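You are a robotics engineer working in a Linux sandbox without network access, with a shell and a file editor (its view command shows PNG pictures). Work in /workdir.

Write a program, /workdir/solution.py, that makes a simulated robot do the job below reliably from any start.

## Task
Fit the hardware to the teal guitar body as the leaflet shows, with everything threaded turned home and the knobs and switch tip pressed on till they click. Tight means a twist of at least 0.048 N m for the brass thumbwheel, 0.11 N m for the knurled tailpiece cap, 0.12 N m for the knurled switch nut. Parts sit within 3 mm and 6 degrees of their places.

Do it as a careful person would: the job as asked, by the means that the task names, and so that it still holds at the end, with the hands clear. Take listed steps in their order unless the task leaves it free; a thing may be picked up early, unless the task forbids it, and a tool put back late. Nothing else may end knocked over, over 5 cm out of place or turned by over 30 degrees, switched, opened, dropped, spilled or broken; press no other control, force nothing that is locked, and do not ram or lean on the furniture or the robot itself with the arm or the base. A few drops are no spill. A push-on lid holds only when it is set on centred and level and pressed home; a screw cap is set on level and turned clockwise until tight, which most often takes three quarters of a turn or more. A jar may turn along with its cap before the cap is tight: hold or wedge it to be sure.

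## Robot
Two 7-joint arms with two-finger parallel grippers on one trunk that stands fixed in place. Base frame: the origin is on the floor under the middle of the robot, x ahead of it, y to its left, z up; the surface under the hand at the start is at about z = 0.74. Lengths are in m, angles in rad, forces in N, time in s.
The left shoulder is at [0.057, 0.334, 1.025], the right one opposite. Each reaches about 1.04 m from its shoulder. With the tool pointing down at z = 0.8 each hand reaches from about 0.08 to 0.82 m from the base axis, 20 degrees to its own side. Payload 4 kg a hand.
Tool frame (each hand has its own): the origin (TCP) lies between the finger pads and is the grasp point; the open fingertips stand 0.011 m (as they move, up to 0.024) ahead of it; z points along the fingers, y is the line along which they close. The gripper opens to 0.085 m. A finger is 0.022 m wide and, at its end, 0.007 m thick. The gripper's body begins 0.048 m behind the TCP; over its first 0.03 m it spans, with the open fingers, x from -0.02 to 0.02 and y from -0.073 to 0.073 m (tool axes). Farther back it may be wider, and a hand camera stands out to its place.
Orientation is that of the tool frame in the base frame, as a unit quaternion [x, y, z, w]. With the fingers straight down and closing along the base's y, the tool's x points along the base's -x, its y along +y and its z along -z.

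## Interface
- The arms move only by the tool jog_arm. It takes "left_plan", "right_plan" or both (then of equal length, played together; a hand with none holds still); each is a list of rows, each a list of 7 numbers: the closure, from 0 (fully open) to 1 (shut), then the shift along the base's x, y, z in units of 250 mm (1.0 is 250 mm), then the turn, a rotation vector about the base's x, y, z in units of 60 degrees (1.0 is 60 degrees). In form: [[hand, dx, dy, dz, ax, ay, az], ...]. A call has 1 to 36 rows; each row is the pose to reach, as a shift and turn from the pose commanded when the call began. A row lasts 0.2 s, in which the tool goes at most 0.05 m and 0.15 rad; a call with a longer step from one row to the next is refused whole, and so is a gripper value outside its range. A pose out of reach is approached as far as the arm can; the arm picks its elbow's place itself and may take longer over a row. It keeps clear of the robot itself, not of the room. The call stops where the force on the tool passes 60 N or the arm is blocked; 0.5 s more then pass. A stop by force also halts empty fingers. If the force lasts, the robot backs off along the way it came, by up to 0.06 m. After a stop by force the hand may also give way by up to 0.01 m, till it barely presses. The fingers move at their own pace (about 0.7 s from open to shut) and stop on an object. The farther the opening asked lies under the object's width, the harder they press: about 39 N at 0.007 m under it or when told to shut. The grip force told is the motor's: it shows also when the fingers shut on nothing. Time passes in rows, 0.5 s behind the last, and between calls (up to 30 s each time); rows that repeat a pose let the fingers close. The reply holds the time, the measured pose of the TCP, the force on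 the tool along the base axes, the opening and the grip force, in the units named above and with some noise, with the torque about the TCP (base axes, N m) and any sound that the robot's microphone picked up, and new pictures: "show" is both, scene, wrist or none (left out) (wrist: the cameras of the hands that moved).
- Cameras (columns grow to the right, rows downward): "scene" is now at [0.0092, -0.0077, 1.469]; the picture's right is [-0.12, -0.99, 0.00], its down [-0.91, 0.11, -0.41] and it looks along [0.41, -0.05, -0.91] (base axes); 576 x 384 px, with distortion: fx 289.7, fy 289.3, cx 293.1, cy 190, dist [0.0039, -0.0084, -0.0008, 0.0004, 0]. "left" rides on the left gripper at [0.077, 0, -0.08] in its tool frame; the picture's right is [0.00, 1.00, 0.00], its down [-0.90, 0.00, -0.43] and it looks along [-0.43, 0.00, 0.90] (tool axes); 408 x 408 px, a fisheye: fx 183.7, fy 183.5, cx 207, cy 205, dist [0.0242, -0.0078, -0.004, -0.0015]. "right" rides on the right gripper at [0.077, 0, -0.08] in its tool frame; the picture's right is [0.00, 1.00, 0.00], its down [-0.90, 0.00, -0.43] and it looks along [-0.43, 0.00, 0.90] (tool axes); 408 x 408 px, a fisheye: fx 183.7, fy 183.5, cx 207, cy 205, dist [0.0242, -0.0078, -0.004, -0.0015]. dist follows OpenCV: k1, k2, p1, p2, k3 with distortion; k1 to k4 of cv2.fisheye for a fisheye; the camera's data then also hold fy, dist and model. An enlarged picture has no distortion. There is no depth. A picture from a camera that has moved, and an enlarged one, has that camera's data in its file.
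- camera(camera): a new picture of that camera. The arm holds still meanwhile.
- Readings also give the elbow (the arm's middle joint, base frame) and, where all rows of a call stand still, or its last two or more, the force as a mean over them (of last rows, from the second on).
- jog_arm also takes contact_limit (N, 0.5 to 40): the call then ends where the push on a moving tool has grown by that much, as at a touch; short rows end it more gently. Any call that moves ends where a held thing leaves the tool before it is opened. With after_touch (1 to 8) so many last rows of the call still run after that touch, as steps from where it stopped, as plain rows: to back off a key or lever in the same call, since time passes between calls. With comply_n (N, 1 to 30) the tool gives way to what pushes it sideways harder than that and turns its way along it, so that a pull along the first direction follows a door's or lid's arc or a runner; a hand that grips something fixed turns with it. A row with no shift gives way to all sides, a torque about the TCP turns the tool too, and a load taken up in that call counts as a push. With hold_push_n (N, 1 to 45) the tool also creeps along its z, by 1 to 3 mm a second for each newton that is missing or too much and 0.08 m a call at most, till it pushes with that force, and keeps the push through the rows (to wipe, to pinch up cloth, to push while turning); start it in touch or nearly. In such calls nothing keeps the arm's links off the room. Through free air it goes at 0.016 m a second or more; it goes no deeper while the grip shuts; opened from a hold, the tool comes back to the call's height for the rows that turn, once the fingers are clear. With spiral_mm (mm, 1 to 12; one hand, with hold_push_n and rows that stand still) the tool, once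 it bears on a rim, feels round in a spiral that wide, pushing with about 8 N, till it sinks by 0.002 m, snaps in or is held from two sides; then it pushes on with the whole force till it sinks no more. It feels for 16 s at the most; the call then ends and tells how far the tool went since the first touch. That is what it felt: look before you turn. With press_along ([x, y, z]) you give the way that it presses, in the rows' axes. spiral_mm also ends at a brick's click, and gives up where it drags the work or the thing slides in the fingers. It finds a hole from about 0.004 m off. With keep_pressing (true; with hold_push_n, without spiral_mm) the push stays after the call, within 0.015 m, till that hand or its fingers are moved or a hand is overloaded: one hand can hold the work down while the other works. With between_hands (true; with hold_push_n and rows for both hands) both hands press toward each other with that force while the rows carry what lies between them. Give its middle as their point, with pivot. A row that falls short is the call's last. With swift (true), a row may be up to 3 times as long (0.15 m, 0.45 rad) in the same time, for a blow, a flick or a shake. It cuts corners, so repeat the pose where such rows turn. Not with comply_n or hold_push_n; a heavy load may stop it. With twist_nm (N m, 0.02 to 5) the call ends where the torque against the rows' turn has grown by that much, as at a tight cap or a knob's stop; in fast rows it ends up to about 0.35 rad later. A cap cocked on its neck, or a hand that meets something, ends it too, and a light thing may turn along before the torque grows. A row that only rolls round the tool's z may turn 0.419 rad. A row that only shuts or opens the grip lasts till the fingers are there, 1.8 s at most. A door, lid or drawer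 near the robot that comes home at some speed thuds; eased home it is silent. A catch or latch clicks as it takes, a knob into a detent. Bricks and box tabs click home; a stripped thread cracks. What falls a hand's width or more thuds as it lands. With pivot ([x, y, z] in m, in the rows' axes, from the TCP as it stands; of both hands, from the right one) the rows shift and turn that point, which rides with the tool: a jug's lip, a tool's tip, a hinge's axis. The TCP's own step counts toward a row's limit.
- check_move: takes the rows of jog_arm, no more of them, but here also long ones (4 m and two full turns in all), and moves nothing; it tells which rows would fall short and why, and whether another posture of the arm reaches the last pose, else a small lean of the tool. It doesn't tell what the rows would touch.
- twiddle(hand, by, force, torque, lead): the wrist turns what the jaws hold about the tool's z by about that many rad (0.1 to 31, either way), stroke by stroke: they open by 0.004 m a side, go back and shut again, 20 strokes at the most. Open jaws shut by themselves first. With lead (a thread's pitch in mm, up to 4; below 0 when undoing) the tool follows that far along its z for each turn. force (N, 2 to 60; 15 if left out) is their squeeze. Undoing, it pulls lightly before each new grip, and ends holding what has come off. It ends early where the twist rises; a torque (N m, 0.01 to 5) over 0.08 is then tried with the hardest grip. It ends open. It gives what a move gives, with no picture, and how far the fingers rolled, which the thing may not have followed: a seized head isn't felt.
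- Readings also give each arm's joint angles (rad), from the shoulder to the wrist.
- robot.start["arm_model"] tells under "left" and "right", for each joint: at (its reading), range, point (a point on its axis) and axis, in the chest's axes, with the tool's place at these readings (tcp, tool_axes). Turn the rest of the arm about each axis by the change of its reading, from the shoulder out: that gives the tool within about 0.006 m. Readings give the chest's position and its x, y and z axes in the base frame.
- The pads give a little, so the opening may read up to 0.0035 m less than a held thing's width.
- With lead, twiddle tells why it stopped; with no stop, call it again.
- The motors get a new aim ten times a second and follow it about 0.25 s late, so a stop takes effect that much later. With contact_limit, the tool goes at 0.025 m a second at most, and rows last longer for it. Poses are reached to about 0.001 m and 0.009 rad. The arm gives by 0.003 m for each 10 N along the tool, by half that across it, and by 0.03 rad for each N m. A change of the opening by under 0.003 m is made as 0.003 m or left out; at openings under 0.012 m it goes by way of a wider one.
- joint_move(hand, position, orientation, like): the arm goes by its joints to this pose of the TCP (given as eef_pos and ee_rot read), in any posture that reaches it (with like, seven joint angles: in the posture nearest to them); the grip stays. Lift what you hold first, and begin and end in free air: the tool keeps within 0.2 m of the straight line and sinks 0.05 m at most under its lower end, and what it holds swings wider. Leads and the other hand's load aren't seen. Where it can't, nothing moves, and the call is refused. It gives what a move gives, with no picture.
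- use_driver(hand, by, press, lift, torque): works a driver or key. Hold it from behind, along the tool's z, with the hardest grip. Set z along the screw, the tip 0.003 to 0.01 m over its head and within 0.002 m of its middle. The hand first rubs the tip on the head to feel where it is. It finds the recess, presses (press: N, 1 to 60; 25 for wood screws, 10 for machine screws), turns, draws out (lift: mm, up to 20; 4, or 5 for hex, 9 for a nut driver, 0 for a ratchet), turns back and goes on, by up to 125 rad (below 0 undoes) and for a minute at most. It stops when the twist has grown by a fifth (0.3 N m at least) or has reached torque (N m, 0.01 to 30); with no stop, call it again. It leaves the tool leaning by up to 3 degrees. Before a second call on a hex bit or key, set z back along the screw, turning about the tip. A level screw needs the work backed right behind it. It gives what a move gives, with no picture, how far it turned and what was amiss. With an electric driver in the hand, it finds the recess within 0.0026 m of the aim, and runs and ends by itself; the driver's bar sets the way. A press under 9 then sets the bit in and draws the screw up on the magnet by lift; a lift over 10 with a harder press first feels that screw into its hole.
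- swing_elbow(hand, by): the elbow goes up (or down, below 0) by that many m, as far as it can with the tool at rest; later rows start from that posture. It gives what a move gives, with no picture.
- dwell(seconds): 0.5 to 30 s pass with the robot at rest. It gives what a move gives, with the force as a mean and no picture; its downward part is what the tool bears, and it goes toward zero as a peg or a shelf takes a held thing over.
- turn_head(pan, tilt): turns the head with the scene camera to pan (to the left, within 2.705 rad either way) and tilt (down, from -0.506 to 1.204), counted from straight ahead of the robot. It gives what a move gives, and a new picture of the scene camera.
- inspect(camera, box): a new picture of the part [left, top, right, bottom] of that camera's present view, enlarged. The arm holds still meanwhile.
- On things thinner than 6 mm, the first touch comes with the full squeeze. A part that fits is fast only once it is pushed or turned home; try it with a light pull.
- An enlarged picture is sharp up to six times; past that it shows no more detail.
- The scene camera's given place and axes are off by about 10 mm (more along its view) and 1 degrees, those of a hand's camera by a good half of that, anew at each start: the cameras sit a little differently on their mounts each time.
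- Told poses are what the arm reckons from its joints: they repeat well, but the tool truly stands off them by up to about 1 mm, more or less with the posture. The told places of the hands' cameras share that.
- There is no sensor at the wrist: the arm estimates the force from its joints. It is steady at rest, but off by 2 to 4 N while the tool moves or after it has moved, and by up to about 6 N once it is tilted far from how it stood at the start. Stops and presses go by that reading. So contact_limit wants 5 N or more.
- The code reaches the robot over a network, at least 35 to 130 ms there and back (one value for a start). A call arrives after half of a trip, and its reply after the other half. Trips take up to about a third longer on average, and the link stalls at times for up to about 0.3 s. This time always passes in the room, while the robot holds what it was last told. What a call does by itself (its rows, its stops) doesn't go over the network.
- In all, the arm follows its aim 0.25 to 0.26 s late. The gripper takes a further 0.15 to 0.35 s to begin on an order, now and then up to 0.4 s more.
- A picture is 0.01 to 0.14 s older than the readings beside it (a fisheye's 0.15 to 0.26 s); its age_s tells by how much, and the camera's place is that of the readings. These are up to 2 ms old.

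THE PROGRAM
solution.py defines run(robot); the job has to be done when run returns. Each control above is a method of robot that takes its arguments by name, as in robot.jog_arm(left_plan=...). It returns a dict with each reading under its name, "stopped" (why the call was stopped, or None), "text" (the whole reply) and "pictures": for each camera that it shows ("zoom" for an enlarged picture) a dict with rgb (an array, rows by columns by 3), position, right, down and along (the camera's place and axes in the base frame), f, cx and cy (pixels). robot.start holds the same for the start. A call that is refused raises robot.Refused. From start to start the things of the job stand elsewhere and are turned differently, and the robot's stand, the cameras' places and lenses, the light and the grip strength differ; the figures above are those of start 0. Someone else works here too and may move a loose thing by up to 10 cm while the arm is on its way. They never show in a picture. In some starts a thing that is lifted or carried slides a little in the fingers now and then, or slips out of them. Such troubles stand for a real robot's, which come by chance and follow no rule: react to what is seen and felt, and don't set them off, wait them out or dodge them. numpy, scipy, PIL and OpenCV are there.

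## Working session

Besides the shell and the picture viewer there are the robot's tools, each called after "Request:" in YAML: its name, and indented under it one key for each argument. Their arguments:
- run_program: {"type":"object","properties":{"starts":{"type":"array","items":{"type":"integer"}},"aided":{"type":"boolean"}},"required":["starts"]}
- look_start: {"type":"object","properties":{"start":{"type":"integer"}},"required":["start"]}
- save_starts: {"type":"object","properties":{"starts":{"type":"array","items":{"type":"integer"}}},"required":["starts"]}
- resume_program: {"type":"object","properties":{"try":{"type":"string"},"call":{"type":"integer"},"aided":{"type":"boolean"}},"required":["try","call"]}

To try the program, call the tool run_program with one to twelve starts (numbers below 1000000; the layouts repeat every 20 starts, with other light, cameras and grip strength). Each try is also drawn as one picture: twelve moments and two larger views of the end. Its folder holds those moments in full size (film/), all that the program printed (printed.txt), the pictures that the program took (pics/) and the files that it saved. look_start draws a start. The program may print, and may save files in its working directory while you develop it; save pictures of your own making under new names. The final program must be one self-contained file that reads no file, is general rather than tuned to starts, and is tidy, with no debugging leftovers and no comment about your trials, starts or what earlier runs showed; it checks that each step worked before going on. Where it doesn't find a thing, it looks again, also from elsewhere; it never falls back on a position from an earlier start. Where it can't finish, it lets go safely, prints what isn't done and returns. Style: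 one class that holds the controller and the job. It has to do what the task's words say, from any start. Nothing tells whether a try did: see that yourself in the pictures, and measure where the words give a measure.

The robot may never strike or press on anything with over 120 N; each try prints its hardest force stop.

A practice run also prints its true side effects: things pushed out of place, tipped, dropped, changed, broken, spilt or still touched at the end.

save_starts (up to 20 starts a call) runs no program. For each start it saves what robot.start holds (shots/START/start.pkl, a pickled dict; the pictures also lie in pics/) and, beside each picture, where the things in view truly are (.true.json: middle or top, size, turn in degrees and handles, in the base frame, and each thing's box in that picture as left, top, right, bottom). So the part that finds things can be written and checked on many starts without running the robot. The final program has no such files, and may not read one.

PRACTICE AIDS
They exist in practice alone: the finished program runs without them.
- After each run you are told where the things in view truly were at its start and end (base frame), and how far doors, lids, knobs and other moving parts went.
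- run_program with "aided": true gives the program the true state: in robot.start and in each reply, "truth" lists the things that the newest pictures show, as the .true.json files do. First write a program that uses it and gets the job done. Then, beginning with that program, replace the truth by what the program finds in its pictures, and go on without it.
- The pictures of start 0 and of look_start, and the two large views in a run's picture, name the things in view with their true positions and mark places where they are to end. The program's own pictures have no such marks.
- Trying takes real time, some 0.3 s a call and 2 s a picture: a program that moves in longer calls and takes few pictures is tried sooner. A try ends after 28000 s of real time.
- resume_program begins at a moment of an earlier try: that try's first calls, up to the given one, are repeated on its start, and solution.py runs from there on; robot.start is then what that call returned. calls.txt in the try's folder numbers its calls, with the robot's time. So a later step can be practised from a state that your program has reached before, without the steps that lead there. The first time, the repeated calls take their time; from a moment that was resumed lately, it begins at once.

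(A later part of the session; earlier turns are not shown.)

```bash
cd /workdir && ls && cat build.sh devtail.py && cat src/core.py
```

```text
__pycache__
build.sh
dev.py
devbase.py
devtail.py
exp1.py
exp2.py
lib0.py
m_body.py
m_body2.py
m_body3.py
m_fing.py
m_outline.py
m_parts.py
m_posts.py
mont.py
par0.pkl
par1.pkl
par2.pkl
par3.pkl
pics
runs
shots
solution.py
src
start0
truth.pkl
#!/bin/bash
# build.sh [extra files appended after devtail]
cd /workdir
F="src/core.py src/shapes.py src/fit.py"; for f in find motion see grasp job; do [ -f src/$f.py ] && F="$F src/$f.py"; done
if [ "$1" = final ]; then cat $F src/end.py > solution.py; else cat $F devtail.py "$@" > solution.py; fi
cat $F > /tmp/lib_solution.py
python3 -m py_compile solution.py


import pickle, time
np.set_printoptions(precision=2, suppress=True, linewidth=220)
LOG = open('log.txt', 'w') if __name__ != 'offline' else None
def pack(v): return {k: (vars(x) if k == 'lens' else x) for k, x in vars(v).items() if k not in ('image', 'field')}
def _note(self, *words):
    text = ' '.join(f'{w:.2f}' if isinstance(w, float) else str(w) for w in words)
    print(f"[{self.state['time']:.0f}s]", text, file=LOG, flush=True)
GuitarJob.note = _note
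import math
from types import SimpleNamespace as Record

import cv2
import numpy as np
from scipy.spatial.transform import Rotation

# ---------------------------------------------------------------- poses (4x4, mm and rad)

UP = np.array([0.0, 0.0, 1.0])


def pose(p=(0, 0, 0), turn=(0, 0, 0)):
    T = np.eye(4)
    T[:3, :3] = cv2.Rodrigues(np.array(turn, float))[0]
    T[:3, 3] = p
    return T


def shift(x=0.0, y=0.0, z=0.0):
    return pose((x, y, z))


def spin(x=0.0, y=0.0, z=0.0):
    return pose(turn=(x, y, z))


def inverse(T):
    out = np.eye(4)
    out[:3, :3] = T[:3, :3].T
    out[:3, 3] = -T[:3, :3].T @ T[:3, 3]
    return out


def apply(T, points):
    return np.asarray(points, float) @ T[:3, :3].T + T[:3, 3]


def turn_of(T):
    return Rotation.from_matrix(T[:3, :3]).as_rotvec()


def twist_of(T):
    return np.r_[T[:3, 3], turn_of(T)]


def placed(T, p):
    out = T.copy()
    out[:3, 3] = p
    return out


def heading(v):
    return math.atan2(v[1], v[0])


def wrap(angle, period=2 * math.pi):
    return (angle + period / 2) % period - period / 2


def norm(v):
    return float(np.linalg.norm(v))


# ---------------------------------------------------------------- solids and their edges

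def solid(profile, at=(0, 0), core=(0, 0), hollow=False, rims=None, sides=True):
    """A rectangle of half sizes `core`, widened by the radii of `profile`: (radius, height) pairs.

    `rims` lists the profile's corners that show as edges (all of them if left out).
    """
    profile = np.array(profile, float)
    return Record(at=np.array(at, float), core=np.array(core, float), r=profile[:, 0], z=profile[:, 1],
                  hollow=hollow, rims=range(len(profile)) if rims is None else rims, sides=sides)


def inside(solids, points, margin=0.0):
    """Which points lie in the solids grown by `margin`; hollow ones cut into those before them."""
    x, y, z = points[..., 0], points[..., 1], points[..., 2]
    hit = np.zeros(x.shape, bool)
    for s in solids:
        grow = -margin if s.hollow else margin
        ends = abs(margin) if s.hollow and margin < 0 else grow
        dx, dy = np.abs(x - s.at[0]) - s.core[0], np.abs(y - s.at[1]) - s.core[1]
        out = np.hypot(np.maximum(dx, 0), np.maximum(dy, 0)) + np.minimum(np.maximum(dx, dy), 0)
        here = (z >= s.z[0] - ends) & (z <= s.z[-1] + ends) & (out <= np.interp(z, s.z, s.r) + grow)
        hit = hit & ~here if s.hollow else hit | here
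    return hit


def rim_samples(s, k, step):
    """Points and tangents round the k-th corner of a solid's profile."""
    r, (a, b) = s.r[k], s.core
    count = max(int(r * math.pi / 2 / step + 0.5), 0 if a or b else 3)
    points, tangents = [], []
    for q, (sx, sy) in enumerate(((1, 1), (-1, 1), (-1, -1), (1, -1))):
        t = (q + (np.arange(count) + 0.5) / max(count, 1)) * math.pi / 2
        points.append(np.c_[sx * a + r * np.cos(t), sy * b + r * np.sin(t)])
        tangents.append(np.c_[-np.sin(t), np.cos(t)])
        half = b if q % 2 else a
        n = int(2 * half / step + 0.5)
        t = ((np.arange(n) + 0.5) / max(n, 1) * 2 - 1) * half
        edge = np.full(n, sx * (a + r) if q % 2 else sy * (b + r))
        points.append(np.c_[edge, t] if q % 2 else np.c_[t, edge])
        tangents.append(np.tile((0.0, 1.0) if q % 2 else (1.0, 0.0), (n, 1)))
    points, tangents = np.vstack(points) + s.at, np.vstack(tangents)
    return np.c_[points, np.full(len(points), s.z[k])], np.c_[tangents, np.zeros(len(points))]


def side_samples(s, eye, step):
    """Points and tangents along the two outlines that a solid's wall shows from `eye`."""
    points, tangents = [np.zeros((0, 3))], [np.zeros((0, 3))]
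    for r0, z0, r1, z1 in zip(s.r, s.z, s.r[1:], s.z[1:]):
        n = int((z1 - z0) / step + 0.3)
        for sign in (1, -1) if n else ():
            corner = s.at
            for _ in range(2):
                d = eye[:2] - corner
                cos = (r0 + (r1 - r0) / (z1 - z0) * (eye[2] - z0)) / max(norm(d), 1e-6)
                angle = heading(d) + sign * math.acos(min(1.0, max(-1.0, cos)))
                out = np.array([math.cos(angle), math.sin(angle)])
                corner = s.at + np.sign(out) * s.core
            if abs(cos) < 0.9:
                a, b = np.r_[corner + r0 * out, z0], np.r_[corner + r1 * out, z1]
                points.append(a + np.outer((np.arange(n) + 0.5) / n, b - a))
                tangents.append(np.tile((b - a) / norm(b - a), (n, 1)))
    return np.vstack(points), np.vstack(tangents)


def all_edges(solids, eye, step):
    pieces = [rim_samples(s, k, step) for s in solids for k in s.rims]
    pieces += [side_samples(s, eye, step) for s in solids if s.sides and not s.hollow]
    return np.vstack([p for p, _ in pieces]), np.vstack([t for _, t in pieces])


def hidden(solids, points, eye, margin=-0.15, depth=110.0):
    """Which points have one of the solids between them and `eye`."""
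    ray = eye - points
    ray /= np.linalg.norm(ray, axis=1, keepdims=True)
    steps = np.r_[0.6, 1.2, np.geomspace(2, depth, 18)]
    return inside(solids, points[:, None] + ray[:, None] * steps[:, None], margin).any(axis=1)


# ---------------------------------------------------------------- pictures

def camera_pose(picture):
    axes = np.column_stack([picture[k] for k in ("right", "down", "along")])
    u, _, vt = np.linalg.svd(axes)
    T = np.eye(4)
    T[:3, :3], T[:3, 3] = u @ vt, 1000 * np.array(picture["position"])
    return T


def project(lens, points):
    """Pixels of points given in the camera's frame."""
    x, y, z = points[..., 0], points[..., 1], points[..., 2]
    if lens.dist is None:
        scale = 1 / np.maximum(z, 1.0)
    else:
        r = np.maximum(np.hypot(x, y), 1e-9)
        t = np.arctan2(r, z)
        scale = t * (1 + sum(k * t ** (2 * i + 2) for i, k in enumerate(lens.dist))) / r
    return np.stack([lens.cx + lens.fx * x * scale, lens.cy + lens.fy * y * scale], axis=-1)


def lens_of(picture):
    fisheye = picture.get("model") == "fisheye"
    return Record(fx=picture["f"], fy=picture.get("fy", picture["f"]), cx=picture["cx"], cy=picture["cy"],
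                  dist=list(picture["dist"]) if fisheye else None, size=picture["rgb"].shape[1::-1])


def prepare(rgb):
    """The picture smoothed and brought to a common brightness, and the gradient that its grain gives."""
    image = cv2.GaussianBlur(rgb.astype(np.float32), (0, 0), 0.8)
    image *= 130 / max(float(np.percentile(image.max(axis=2), 60)), 60.0)
    slope = np.linalg.norm(image[1:-1, 2:] - image[1:-1, :-2], axis=2) / 2
    return image, float(np.percentile(slope, 40))


def sample(image, pixels):
    flat = pixels.reshape(len(pixels), -1, 2).astype(np.float32)
    values = cv2.remap(image, flat, None, cv2.INTER_LINEAR, borderMode=cv2.BORDER_REPLICATE)
    return values.reshape(pixels.shape[:-1] + image.shape[2:])


def in_frame(lens, pixels, border=2):
    return ((pixels >= border) & (pixels <= np.array(lens.size) - 1 - border)).all(axis=-1)


def edge_strength(view, pixels, normals, reach):
    """How clearly (0 to 1) an edge crosses each normal at every whole pixel within `reach`."""
    along = normals[:, ::-1] * (1, -1)
    across = np.arange(-reach - 2, reach + 3)
    taps = np.linspace(-2.4, 2.4, 5)
    grid = (pixels[:, None, None] + across[:, None, None] * normals[:, None, None]
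            + taps[:, None] * along[:, None, None])
    colours = sample(view.image, grid)
    slope = (colours[:, 2:] - colours[:, :-2]) / 2
    level = np.linalg.norm(slope.mean(axis=2), axis=-1)
    aslant = np.linalg.norm(colours[:, 1:-1, -1] - colours[:, 1:-1, 0], axis=-1) / 4.8
    peak = (level[:, 1:-1] >= level[:, :-2]) & (level[:, 1:-1] > level[:, 2:])
    bend = np.minimum(level[:, :-2] - 2 * level[:, 1:-1] + level[:, 2:], -1e-6)
    offset = across[2:-2] + np.clip((level[:, :-2] - level[:, 2:]) / (2 * bend), -0.5, 0.5)
    clear = np.maximum(level - 0.7 * aslant - 0.6 * view.grain, 0)[:, 1:-1]
    return peak * clear / (clear + 2.0 + view.grain), offset
```

```bash
cd /workdir && cat src/shapes.py src/fit.py
```

```text
# ---------------------------------------------------------------- what the things look like (mm)

def block(a, b, corner, z0, z1, **options):
    return solid([(corner, z0), (corner, z1)], core=(a - corner, b - corner), **options)


def drum(r, z0, z1, **options):
    return solid([(r, z0), (r, z1)], **options)


def pin(r, z0, z1, at):
    return solid([(r, z0), (r, z1 - 1), (r - 1, z1)], at=at, rims=[1, 2])


def poles(r, z):
    return [drum(r, z - 0.1, z, at=(10.2 * i - 25.5, y), rims=[1], sides=False) for i in range(6) for y in (9.5, -9.5)]


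def kind(name, hand, solids, half, height, tone, rests, flips=False):
    """A sort of part: z is its way up, x its length; `flips` if it is the same upside down."""
    return Record(name=name, hand=hand, solids=solids, half=half, height=height, tone=tone, rests=rests,
                  flips=flips, round=half[0] == half[1])


KNOB = [solid([(11.5, 0), (11.1, 14.2), (9.6, 16.4)], rims=[0, 1]), drum(5.7, 16.4, 16.7, rims=[1], sides=False),
        drum(3.1, 0, 12, hollow=True, rims=[0])]
PAD = kind("foam pad", "right", [block(32.9, 16.8, 0.5, 0, 11.8)], (33, 17), 12, "grey", (0, 11), flips=True)
SILVER = kind("silver pickup", "right", [block(34.7, 18.8, 3, 0, 27.5)] + poles(2.45, 27.7), (35, 19), 28, "metal", (0, 10))
BLACK = kind("black pickup", "right", [block(34.9, 18.9, 3, 0, 24.1)]
             + [block(34.9, 9.15, 9.15, 24.1, 27.3, at=(0, y), rims=[1]) for y in (9.5, -9.5)] + poles(2.35, 27.8),
             (35, 19), 28, "black", (0, 10))
RING = kind("pickup ring", "right", [block(43.8, 23.3, 3, 0, 8.9), block(35.7, 19.7, 2, 0, 8.9, hollow=True)],
            (44, 23.5), 9, "cream", (0, 9), flips=True)
WHEEL = kind("thumbwheel", "left", [drum(8.8, 0, 5), drum(2.65, 0, 5, hollow=True)], (9, 9), 5, "brass", (0,), flips=True)
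BRIDGE = kind("saddle bridge", "left", [block(43.8, 6.75, 0.3, 0, 8.8)]
              + [drum(3.15, 0, 8.8, at=(x, 0), hollow=True) for x in (37, -37)], (44, 7), 12, "metal", (0, 9, 90))
BAR = kind("tailpiece", "left", [block(50.7, 8.85, 0.3, 0, 13.7)]
           + [drum(4.6, 0, 13.7, at=(x, 0), hollow=True) for x in (41, -41)], (51, 9), 14, "metal", (0, 8, 90), flips=True)
CAP = kind("tailpiece cap", "left", [drum(7.85, 0, 13.8), drum(4.1, 0, 10, hollow=True, rims=[0])], (8, 8), 14, "metal",
           (0, 35, 90, 180))
JACK = kind("jack plate", "left", [drum(9.5, 0, 18, rims=[0]), drum(15.95, 18, 19.9, rims=[0, 1]),
                                   drum(7.5, 19.9, 23.1, rims=[1]), drum(4.55, 23.1, 25.6, rims=[1]),
                                   drum(3.15, 10, 25.6, hollow=True, rims=[1])], (16, 16), 25.6, "metal", (0, 25, 71))
WASHER = kind("switch washer", "right", [drum(15, 0, 2), drum(6.4, 0, 2, hollow=True)], (15, 15), 2, "cream", (0,), flips=True)
NUT = kind("switch nut", "right", [drum(9.7, 0, 6), drum(6.3, 0, 6, hollow=True)], (10, 10), 6, "metal", (0,), flips=True)
AMBER = kind("amber knob", "left", KNOB, (11.5, 11.5), 16.7, "amber", (0, 30, 90, 180))
VOLUME = kind("black knob", "left", KNOB, (11.5, 11.5), 16.7, "black", (0, 30, 90, 180))
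TIP = kind("switch tip", "right", [solid([(4, 0), (4.95, 4), (4.95, 14), (3.8, 17)], rims=[0, 1, 2, 3]),
                                   drum(2.1, 0, 10, hollow=True, rims=[0])], (5, 5), 17, "cream", (0, 90, 180))

# The body's frame lies in its face: x across, y toward the tail.
BODY_HEIGHT = 43.0
CAVITY_DEPTH = 28.0
BRIDGE_CAVITY, NECK_CAVITY = (0, 29.3), (0, -56.7)
POSTS, STUDS = [(37, 81.3), (-37, 81.3)], [(41, 129.3), (-41, 129.3)]
POTS = [(-114, 133.3), (-118, 85.3), (-104, 38.3), (-90, -8.7)]
SWITCH, JACK_HOLE = (-92, -60.7), (-72, 173.3)
FITTINGS = (
    [s for at in POSTS for s in (drum(5.2, 0, 2.5, at=at, rims=[1], sides=False), pin(2.45, 2.5, 19, at))]
    + [s for at in STUDS for s in (drum(7, 0, 3, at=at, rims=[1], sides=False), pin(3.95, 3, 25, at))]
    + [s for at in POTS for s in (drum(5.5, 0, 2, at=at, rims=[], sides=False), pin(2.95, 2, 16, at))]
    + [solid([(5.95, 0), (5.95, 7.2), (5.3, 7.9)], at=SWITCH, rims=[0, 2]), drum(3.4, 7.9, 13.4, at=SWITCH, rims=[1]),
       pin(1.95, 13.4, 26, SWITCH)])
RECESSES = (
    [block(36, 20, 3, -CAVITY_DEPTH, 0, at=at, hollow=True, rims=[1]) for at in (BRIDGE_CAVITY, NECK_CAVITY)]
    + [block(28, 37, 3, -15.7, 0, at=(0, -135), hollow=True, rims=[]),
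       drum(10.3, -25, 0, at=JACK_HOLE, hollow=True, rims=[1])]
    + [drum(2.1, -15.8, -15.7, at=(x, y), hollow=True, rims=[1]) for x in (18, -18) for y in (-110.7, -152.7)])
BODY = [block(110, 190, 1, -BODY_HEIGHT, 0, rims=[], sides=False)] + RECESSES + FITTINGS
OUTLINE = np.array([
    (-86, 206), (-118, 186), (-138, 166), (-153, 136), (-158, 105), (-154, 71), (-132, 6), (-126, -48), (-131, -119),
    (-124, -148), (-112, -158), (-100, -156), (-74, -128), (-62, -125), (-48, -131), (-40, -146), (-34, -171), (33, -172),
    (43, -156), (58, -160), (69, -172), (78, -200), (92, -219), (108, -212), (119, -198), (128, -170), (128, -142),
    (110, -70), (108, -44), (114, -16), (144, 39), (156, 74), (158, 112), (148, 148), (120, 182), (88, 204), (44, 216),
    (0, 220), (-55, 214)], float)

BOARD_HEIGHT = 8.0
BOARD = [block(160, 100, 0.5, 0, BOARD_HEIGHT, rims=[1], sides=False)]
LEAFLET = [block(148.5, 210, 0.5, -3, 0, at=(148.5, 0), rims=[1], sides=False)]
LEAFLET_LEAN = spin(y=-math.pi / 3)


def tip_reach(width):
    """How far the fingertips stand ahead of the TCP."""
    return math.sqrt(59.2 ** 2 - (width / 2 - 4.9) ** 2) - 33.4


def gripper_boxes(width):
    """The hand as boxes in the tool's frame: their low and high corners."""
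    y, z = width / 2, tip_reach(width)
    half = [((-11, y, z - 37.5), (11, y + 6.7, z)), ((-7, y + 6, z - 38), (7, y + 11, z - 3)),
            ((-7, y + 6, z - 38), (7, y + 15, z - 9)), ((-14, y + 1, z - 60), (14, y + 19, z - 36)),
            ((-20, y + 1, -60), (20, y + 33, z - 42)), ((-20, 0, -90), (20, max(y + 33, 64), -48))]
    boxes = half + [((lo[0], -hi[1], lo[2]), (hi[0], -lo[1], hi[2])) for lo, hi in half]
    return np.array(boxes + [((-40, -44, -200), (40, 44, -80))], float)


def finger_edges(width):
    """Points and tangents on the edges of the pads that a hand's own camera sees."""
    tip = tip_reach(width)
    back, lines = tip - 37.5, []
    for side in (1, -1):
        face, seam, outer = (side * (width / 2 + y) for y in (0.05, 1.65, 6.65))
        lines += [((11, seam, back), (11, seam, tip - 5), 14), ((11, outer, back), (11, outer, tip - 5), 14),
                  ((-11, face, back), (-11, face, tip - 5), 14), ((11, face, back), (11, outer, back), 6),
                  ((-6, face, tip), (6, face, tip), 8), ((9.6, face, tip - 1.4), (9.6, outer, tip - 1.4), 6),
                  ((-11, face, back), (-11, seam, back), 2), ((11, face, back), (-11, face, back), 8)]
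    points = np.vstack([a + np.outer((np.arange(n) + 0.5) / n, np.subtract(b, a)) for a, b, n in lines])
    tangents = np.vstack([np.tile(np.subtract(b, a) / norm(np.subtract(b, a)), (n, 1)) for a, b, n in lines])
    return points, tangents




# ---------------------------------------------------------------- fitting models to pictures
#
# A sighting holds a view, edge samples of a model, and the chain of poses that carries the samples into the
# camera's frame. A link of the chain is a fixed pose or the name of one that is sought.

def chained(chain, sought):
    T = np.eye(4)
    for link in chain:
        T = T @ (sought[link] if isinstance(link, str) else link)
    return T


def behind_boxes(boxes, eye, points):
    ray = points - eye
    ray = np.where(np.abs(ray) < 1e-9, 1e-9, ray)[:, None]
    a, b = (boxes[:, 0] - eye) / ray, (boxes[:, 1] - eye) / ray
    enter, leave = np.minimum(a, b).max(axis=2), np.maximum(a, b).min(axis=2)
    return ((enter < leave) & (enter < 0.995) & (leave > 0)).any(axis=1)


def image_edges(view, M, points, tangents):
    """The samples in the camera's frame, their pixels, the edges' normals there, and which of them can be used."""
    seen = apply(M, points)
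    pixels = project(view.lens, seen)
    run = project(view.lens, seen + 0.1 * tangents @ M[:3, :3].T) - pixels
    length = np.linalg.norm(run, axis=1)
    usable = in_frame(view.lens, pixels, 4) & (seen[:, 2] > 20)
    usable &= length > 0.03 * view.lens.fx / np.linalg.norm(seen, axis=1)
    return seen, pixels, run[:, ::-1] * (1, -1) / np.maximum(length, 1e-9)[:, None], usable


def edge_terms(sighting, M, reach):
    """For each usable sample: where it is, how its pixel follows it, how far off its edge lies, and a weight."""
    view = sighting.view
    seen, pixels, normals, usable = image_edges(view, M, sighting.points, sighting.tangents)
    if usable.sum() < 3:
        return None
    seen, pixels, normals = seen[usable], pixels[usable], normals[usable]
    slope = np.column_stack([((project(view.lens, seen + d) - pixels) * normals).sum(axis=1) / 0.01 for d in 0.01 * np.eye(3)])
    scale = np.linalg.norm(slope, axis=1)
    span = np.maximum(reach * scale, 1.5)
    strength, offset = edge_strength(view, pixels, normals, int(min(np.median(span), 40)) + 1)
    best = np.arange(len(seen)), (strength ** 2 * np.exp(-0.5 * (offset / (0.6 * span[:, None])) ** 2)).argmax(axis=1)
    miss, strength = offset[best], strength[best]
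    return Record(seen=seen, slope=slope, miss=miss, usable=usable,
                  weight=strength ** 2 / (1 + (miss / (0.35 * span)) ** 2) ** 2,
                  support=np.minimum(1.25 * strength, 1) * np.exp(-0.5 * (miss / np.maximum(0.4 * scale, 1.0)) ** 2))


def adjust(sightings, sought, priors, reaches):
    """Moves the sought poses till the models' edges lie on those in the pictures, looking less far each round.

    `priors` gives for each of them a pose and its spread along and about that pose's own axes.
    """
    sought = dict(sought)
    column = {name: slice(6 * i, 6 * i + 6) for i, name in enumerate(priors)}
    for reach in reaches:
        A, b = np.zeros((6 * len(priors),) * 2), np.zeros(6 * len(priors))
        for name, (centre, spread) in priors.items():
            stiffness = np.diag(1 / np.square(spread)) if np.ndim(spread) == 1 else spread
            A[column[name], column[name]] += stiffness
            b[column[name]] += stiffness @ twist_of(inverse(sought[name]) @ centre)
        for s in sightings:
            terms = edge_terms(s, chained(s.chain, sought), reach)
            if terms is None:
                continue
            J = np.zeros((len(terms.miss), len(b)))
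            for i, link in enumerate(s.chain):
                if isinstance(link, str) and link in column:
                    M = chained(s.chain[:i + 1], sought)
                    slope = terms.slope @ M[:3, :3]
                    J[:, column[link]] = np.c_[slope, np.cross(apply(inverse(M), terms.seen), slope)]
            weight = terms.weight / max(1.0, reach ** 2)
            A += J.T @ (J * weight[:, None])
            b += J.T @ (weight * terms.miss)
        step = np.linalg.solve(A, b)
        for name in priors:
            sought[name] = sought[name] @ pose(step[column[name]][:3], step[column[name]][3:])
    return sought


def support(sightings, sought):
    """The share of the models' edges that the pictures bear out."""
    terms = [edge_terms(s, chained(s.chain, sought), 0.6) for s in sightings]
    found = [t.support for t in terms if t is not None]
    return float(np.concatenate(found).sum() / max(sum(map(len, found)), 20)) if found else 0.0


def edge_field(view, angle, tolerance):
    """How strongly each pixel has an edge with its normal at `angle` within `tolerance` pixels."""
    if not hasattr(view, "field"):
        gx, gy = (cv2.Sobel(view.image, cv2.CV_32F, *d) / 8 for d in ((1, 0), (0, 1)))
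        c, s = (cv2.GaussianBlur(v.sum(axis=2), (0, 0), 1.0) for v in (gx * gx - gy * gy, 2 * gx * gy))
        power = np.hypot(c, s) + 1e-6
        level = np.sqrt(power)
        ridge = level > 0.8 * cv2.dilate(level, np.ones((3, 3), np.uint8))
        clear = np.maximum(level - 0.8 * view.grain - 0.5, 0) * ridge
        view.field = c / power, s / power, clear / (clear + 1.5 + view.grain)
    c, s, clear = view.field
    field = clear * np.clip(2.2 * (c * math.cos(2 * angle) + s * math.sin(2 * angle)) - 1.0, 0, 1)
    size = 2 * max(int(round(tolerance)), 1) + 1
    field = cv2.dilate(field.astype(np.float32), cv2.getStructuringElement(cv2.MORPH_ELLIPSE, (size, size)))
    return cv2.blur(field, (size // 2 * 2 - 1,) * 2)


def best_move(sightings, sought, name, turns, shifts, tolerance):
    """Tries every turn with every shift on one sought pose, in its own axes, and gives the best."""
    scores = np.zeros((len(turns), len(shifts)))
    for s in sightings:
        distance = np.linalg.norm(apply(chained(s.chain, sought), s.points), axis=1).mean() if len(s.points) else 1e9
        fields = np.stack([edge_field(s.view, k * math.pi / 8, tolerance * s.view.lens.fx / distance) for k in range(8)])
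        lead = chained(s.chain[:[isinstance(link, str) and link == name for link in s.chain].index(True) + 1], sought)
        for i, turn in enumerate(turns):
            M = chained(s.chain, {**sought, name: sought[name] @ turn})
            seen, _, normals, _ = image_edges(s.view, M, s.points, s.tangents)
            bins = np.round(np.arctan2(normals[:, 1], normals[:, 0]) * 8 / math.pi).astype(int) % 8
            pixels = project(s.view.lens, (seen + (shifts @ lead[:3, :3].T)[:, None]).astype(np.float32))
            u, v = np.clip(np.round(pixels), 0, np.array(s.view.lens.size) - 1).astype(int).transpose(2, 0, 1)
            scores[i] += (fields[bins, v, u] * in_frame(s.view.lens, pixels)).sum(axis=1)
    i, j = np.unravel_index(scores.argmax(), scores.shape)
    return sought[name] @ shift(*shifts[j]) @ turns[i]


def lattice(x, y, z, step):
    axes = [step * np.arange(-int(n / step), int(n / step) + 1) for n in (x, y, z)]
    return np.stack(np.meshgrid(*axes), axis=-1).reshape(-1, 3)
```

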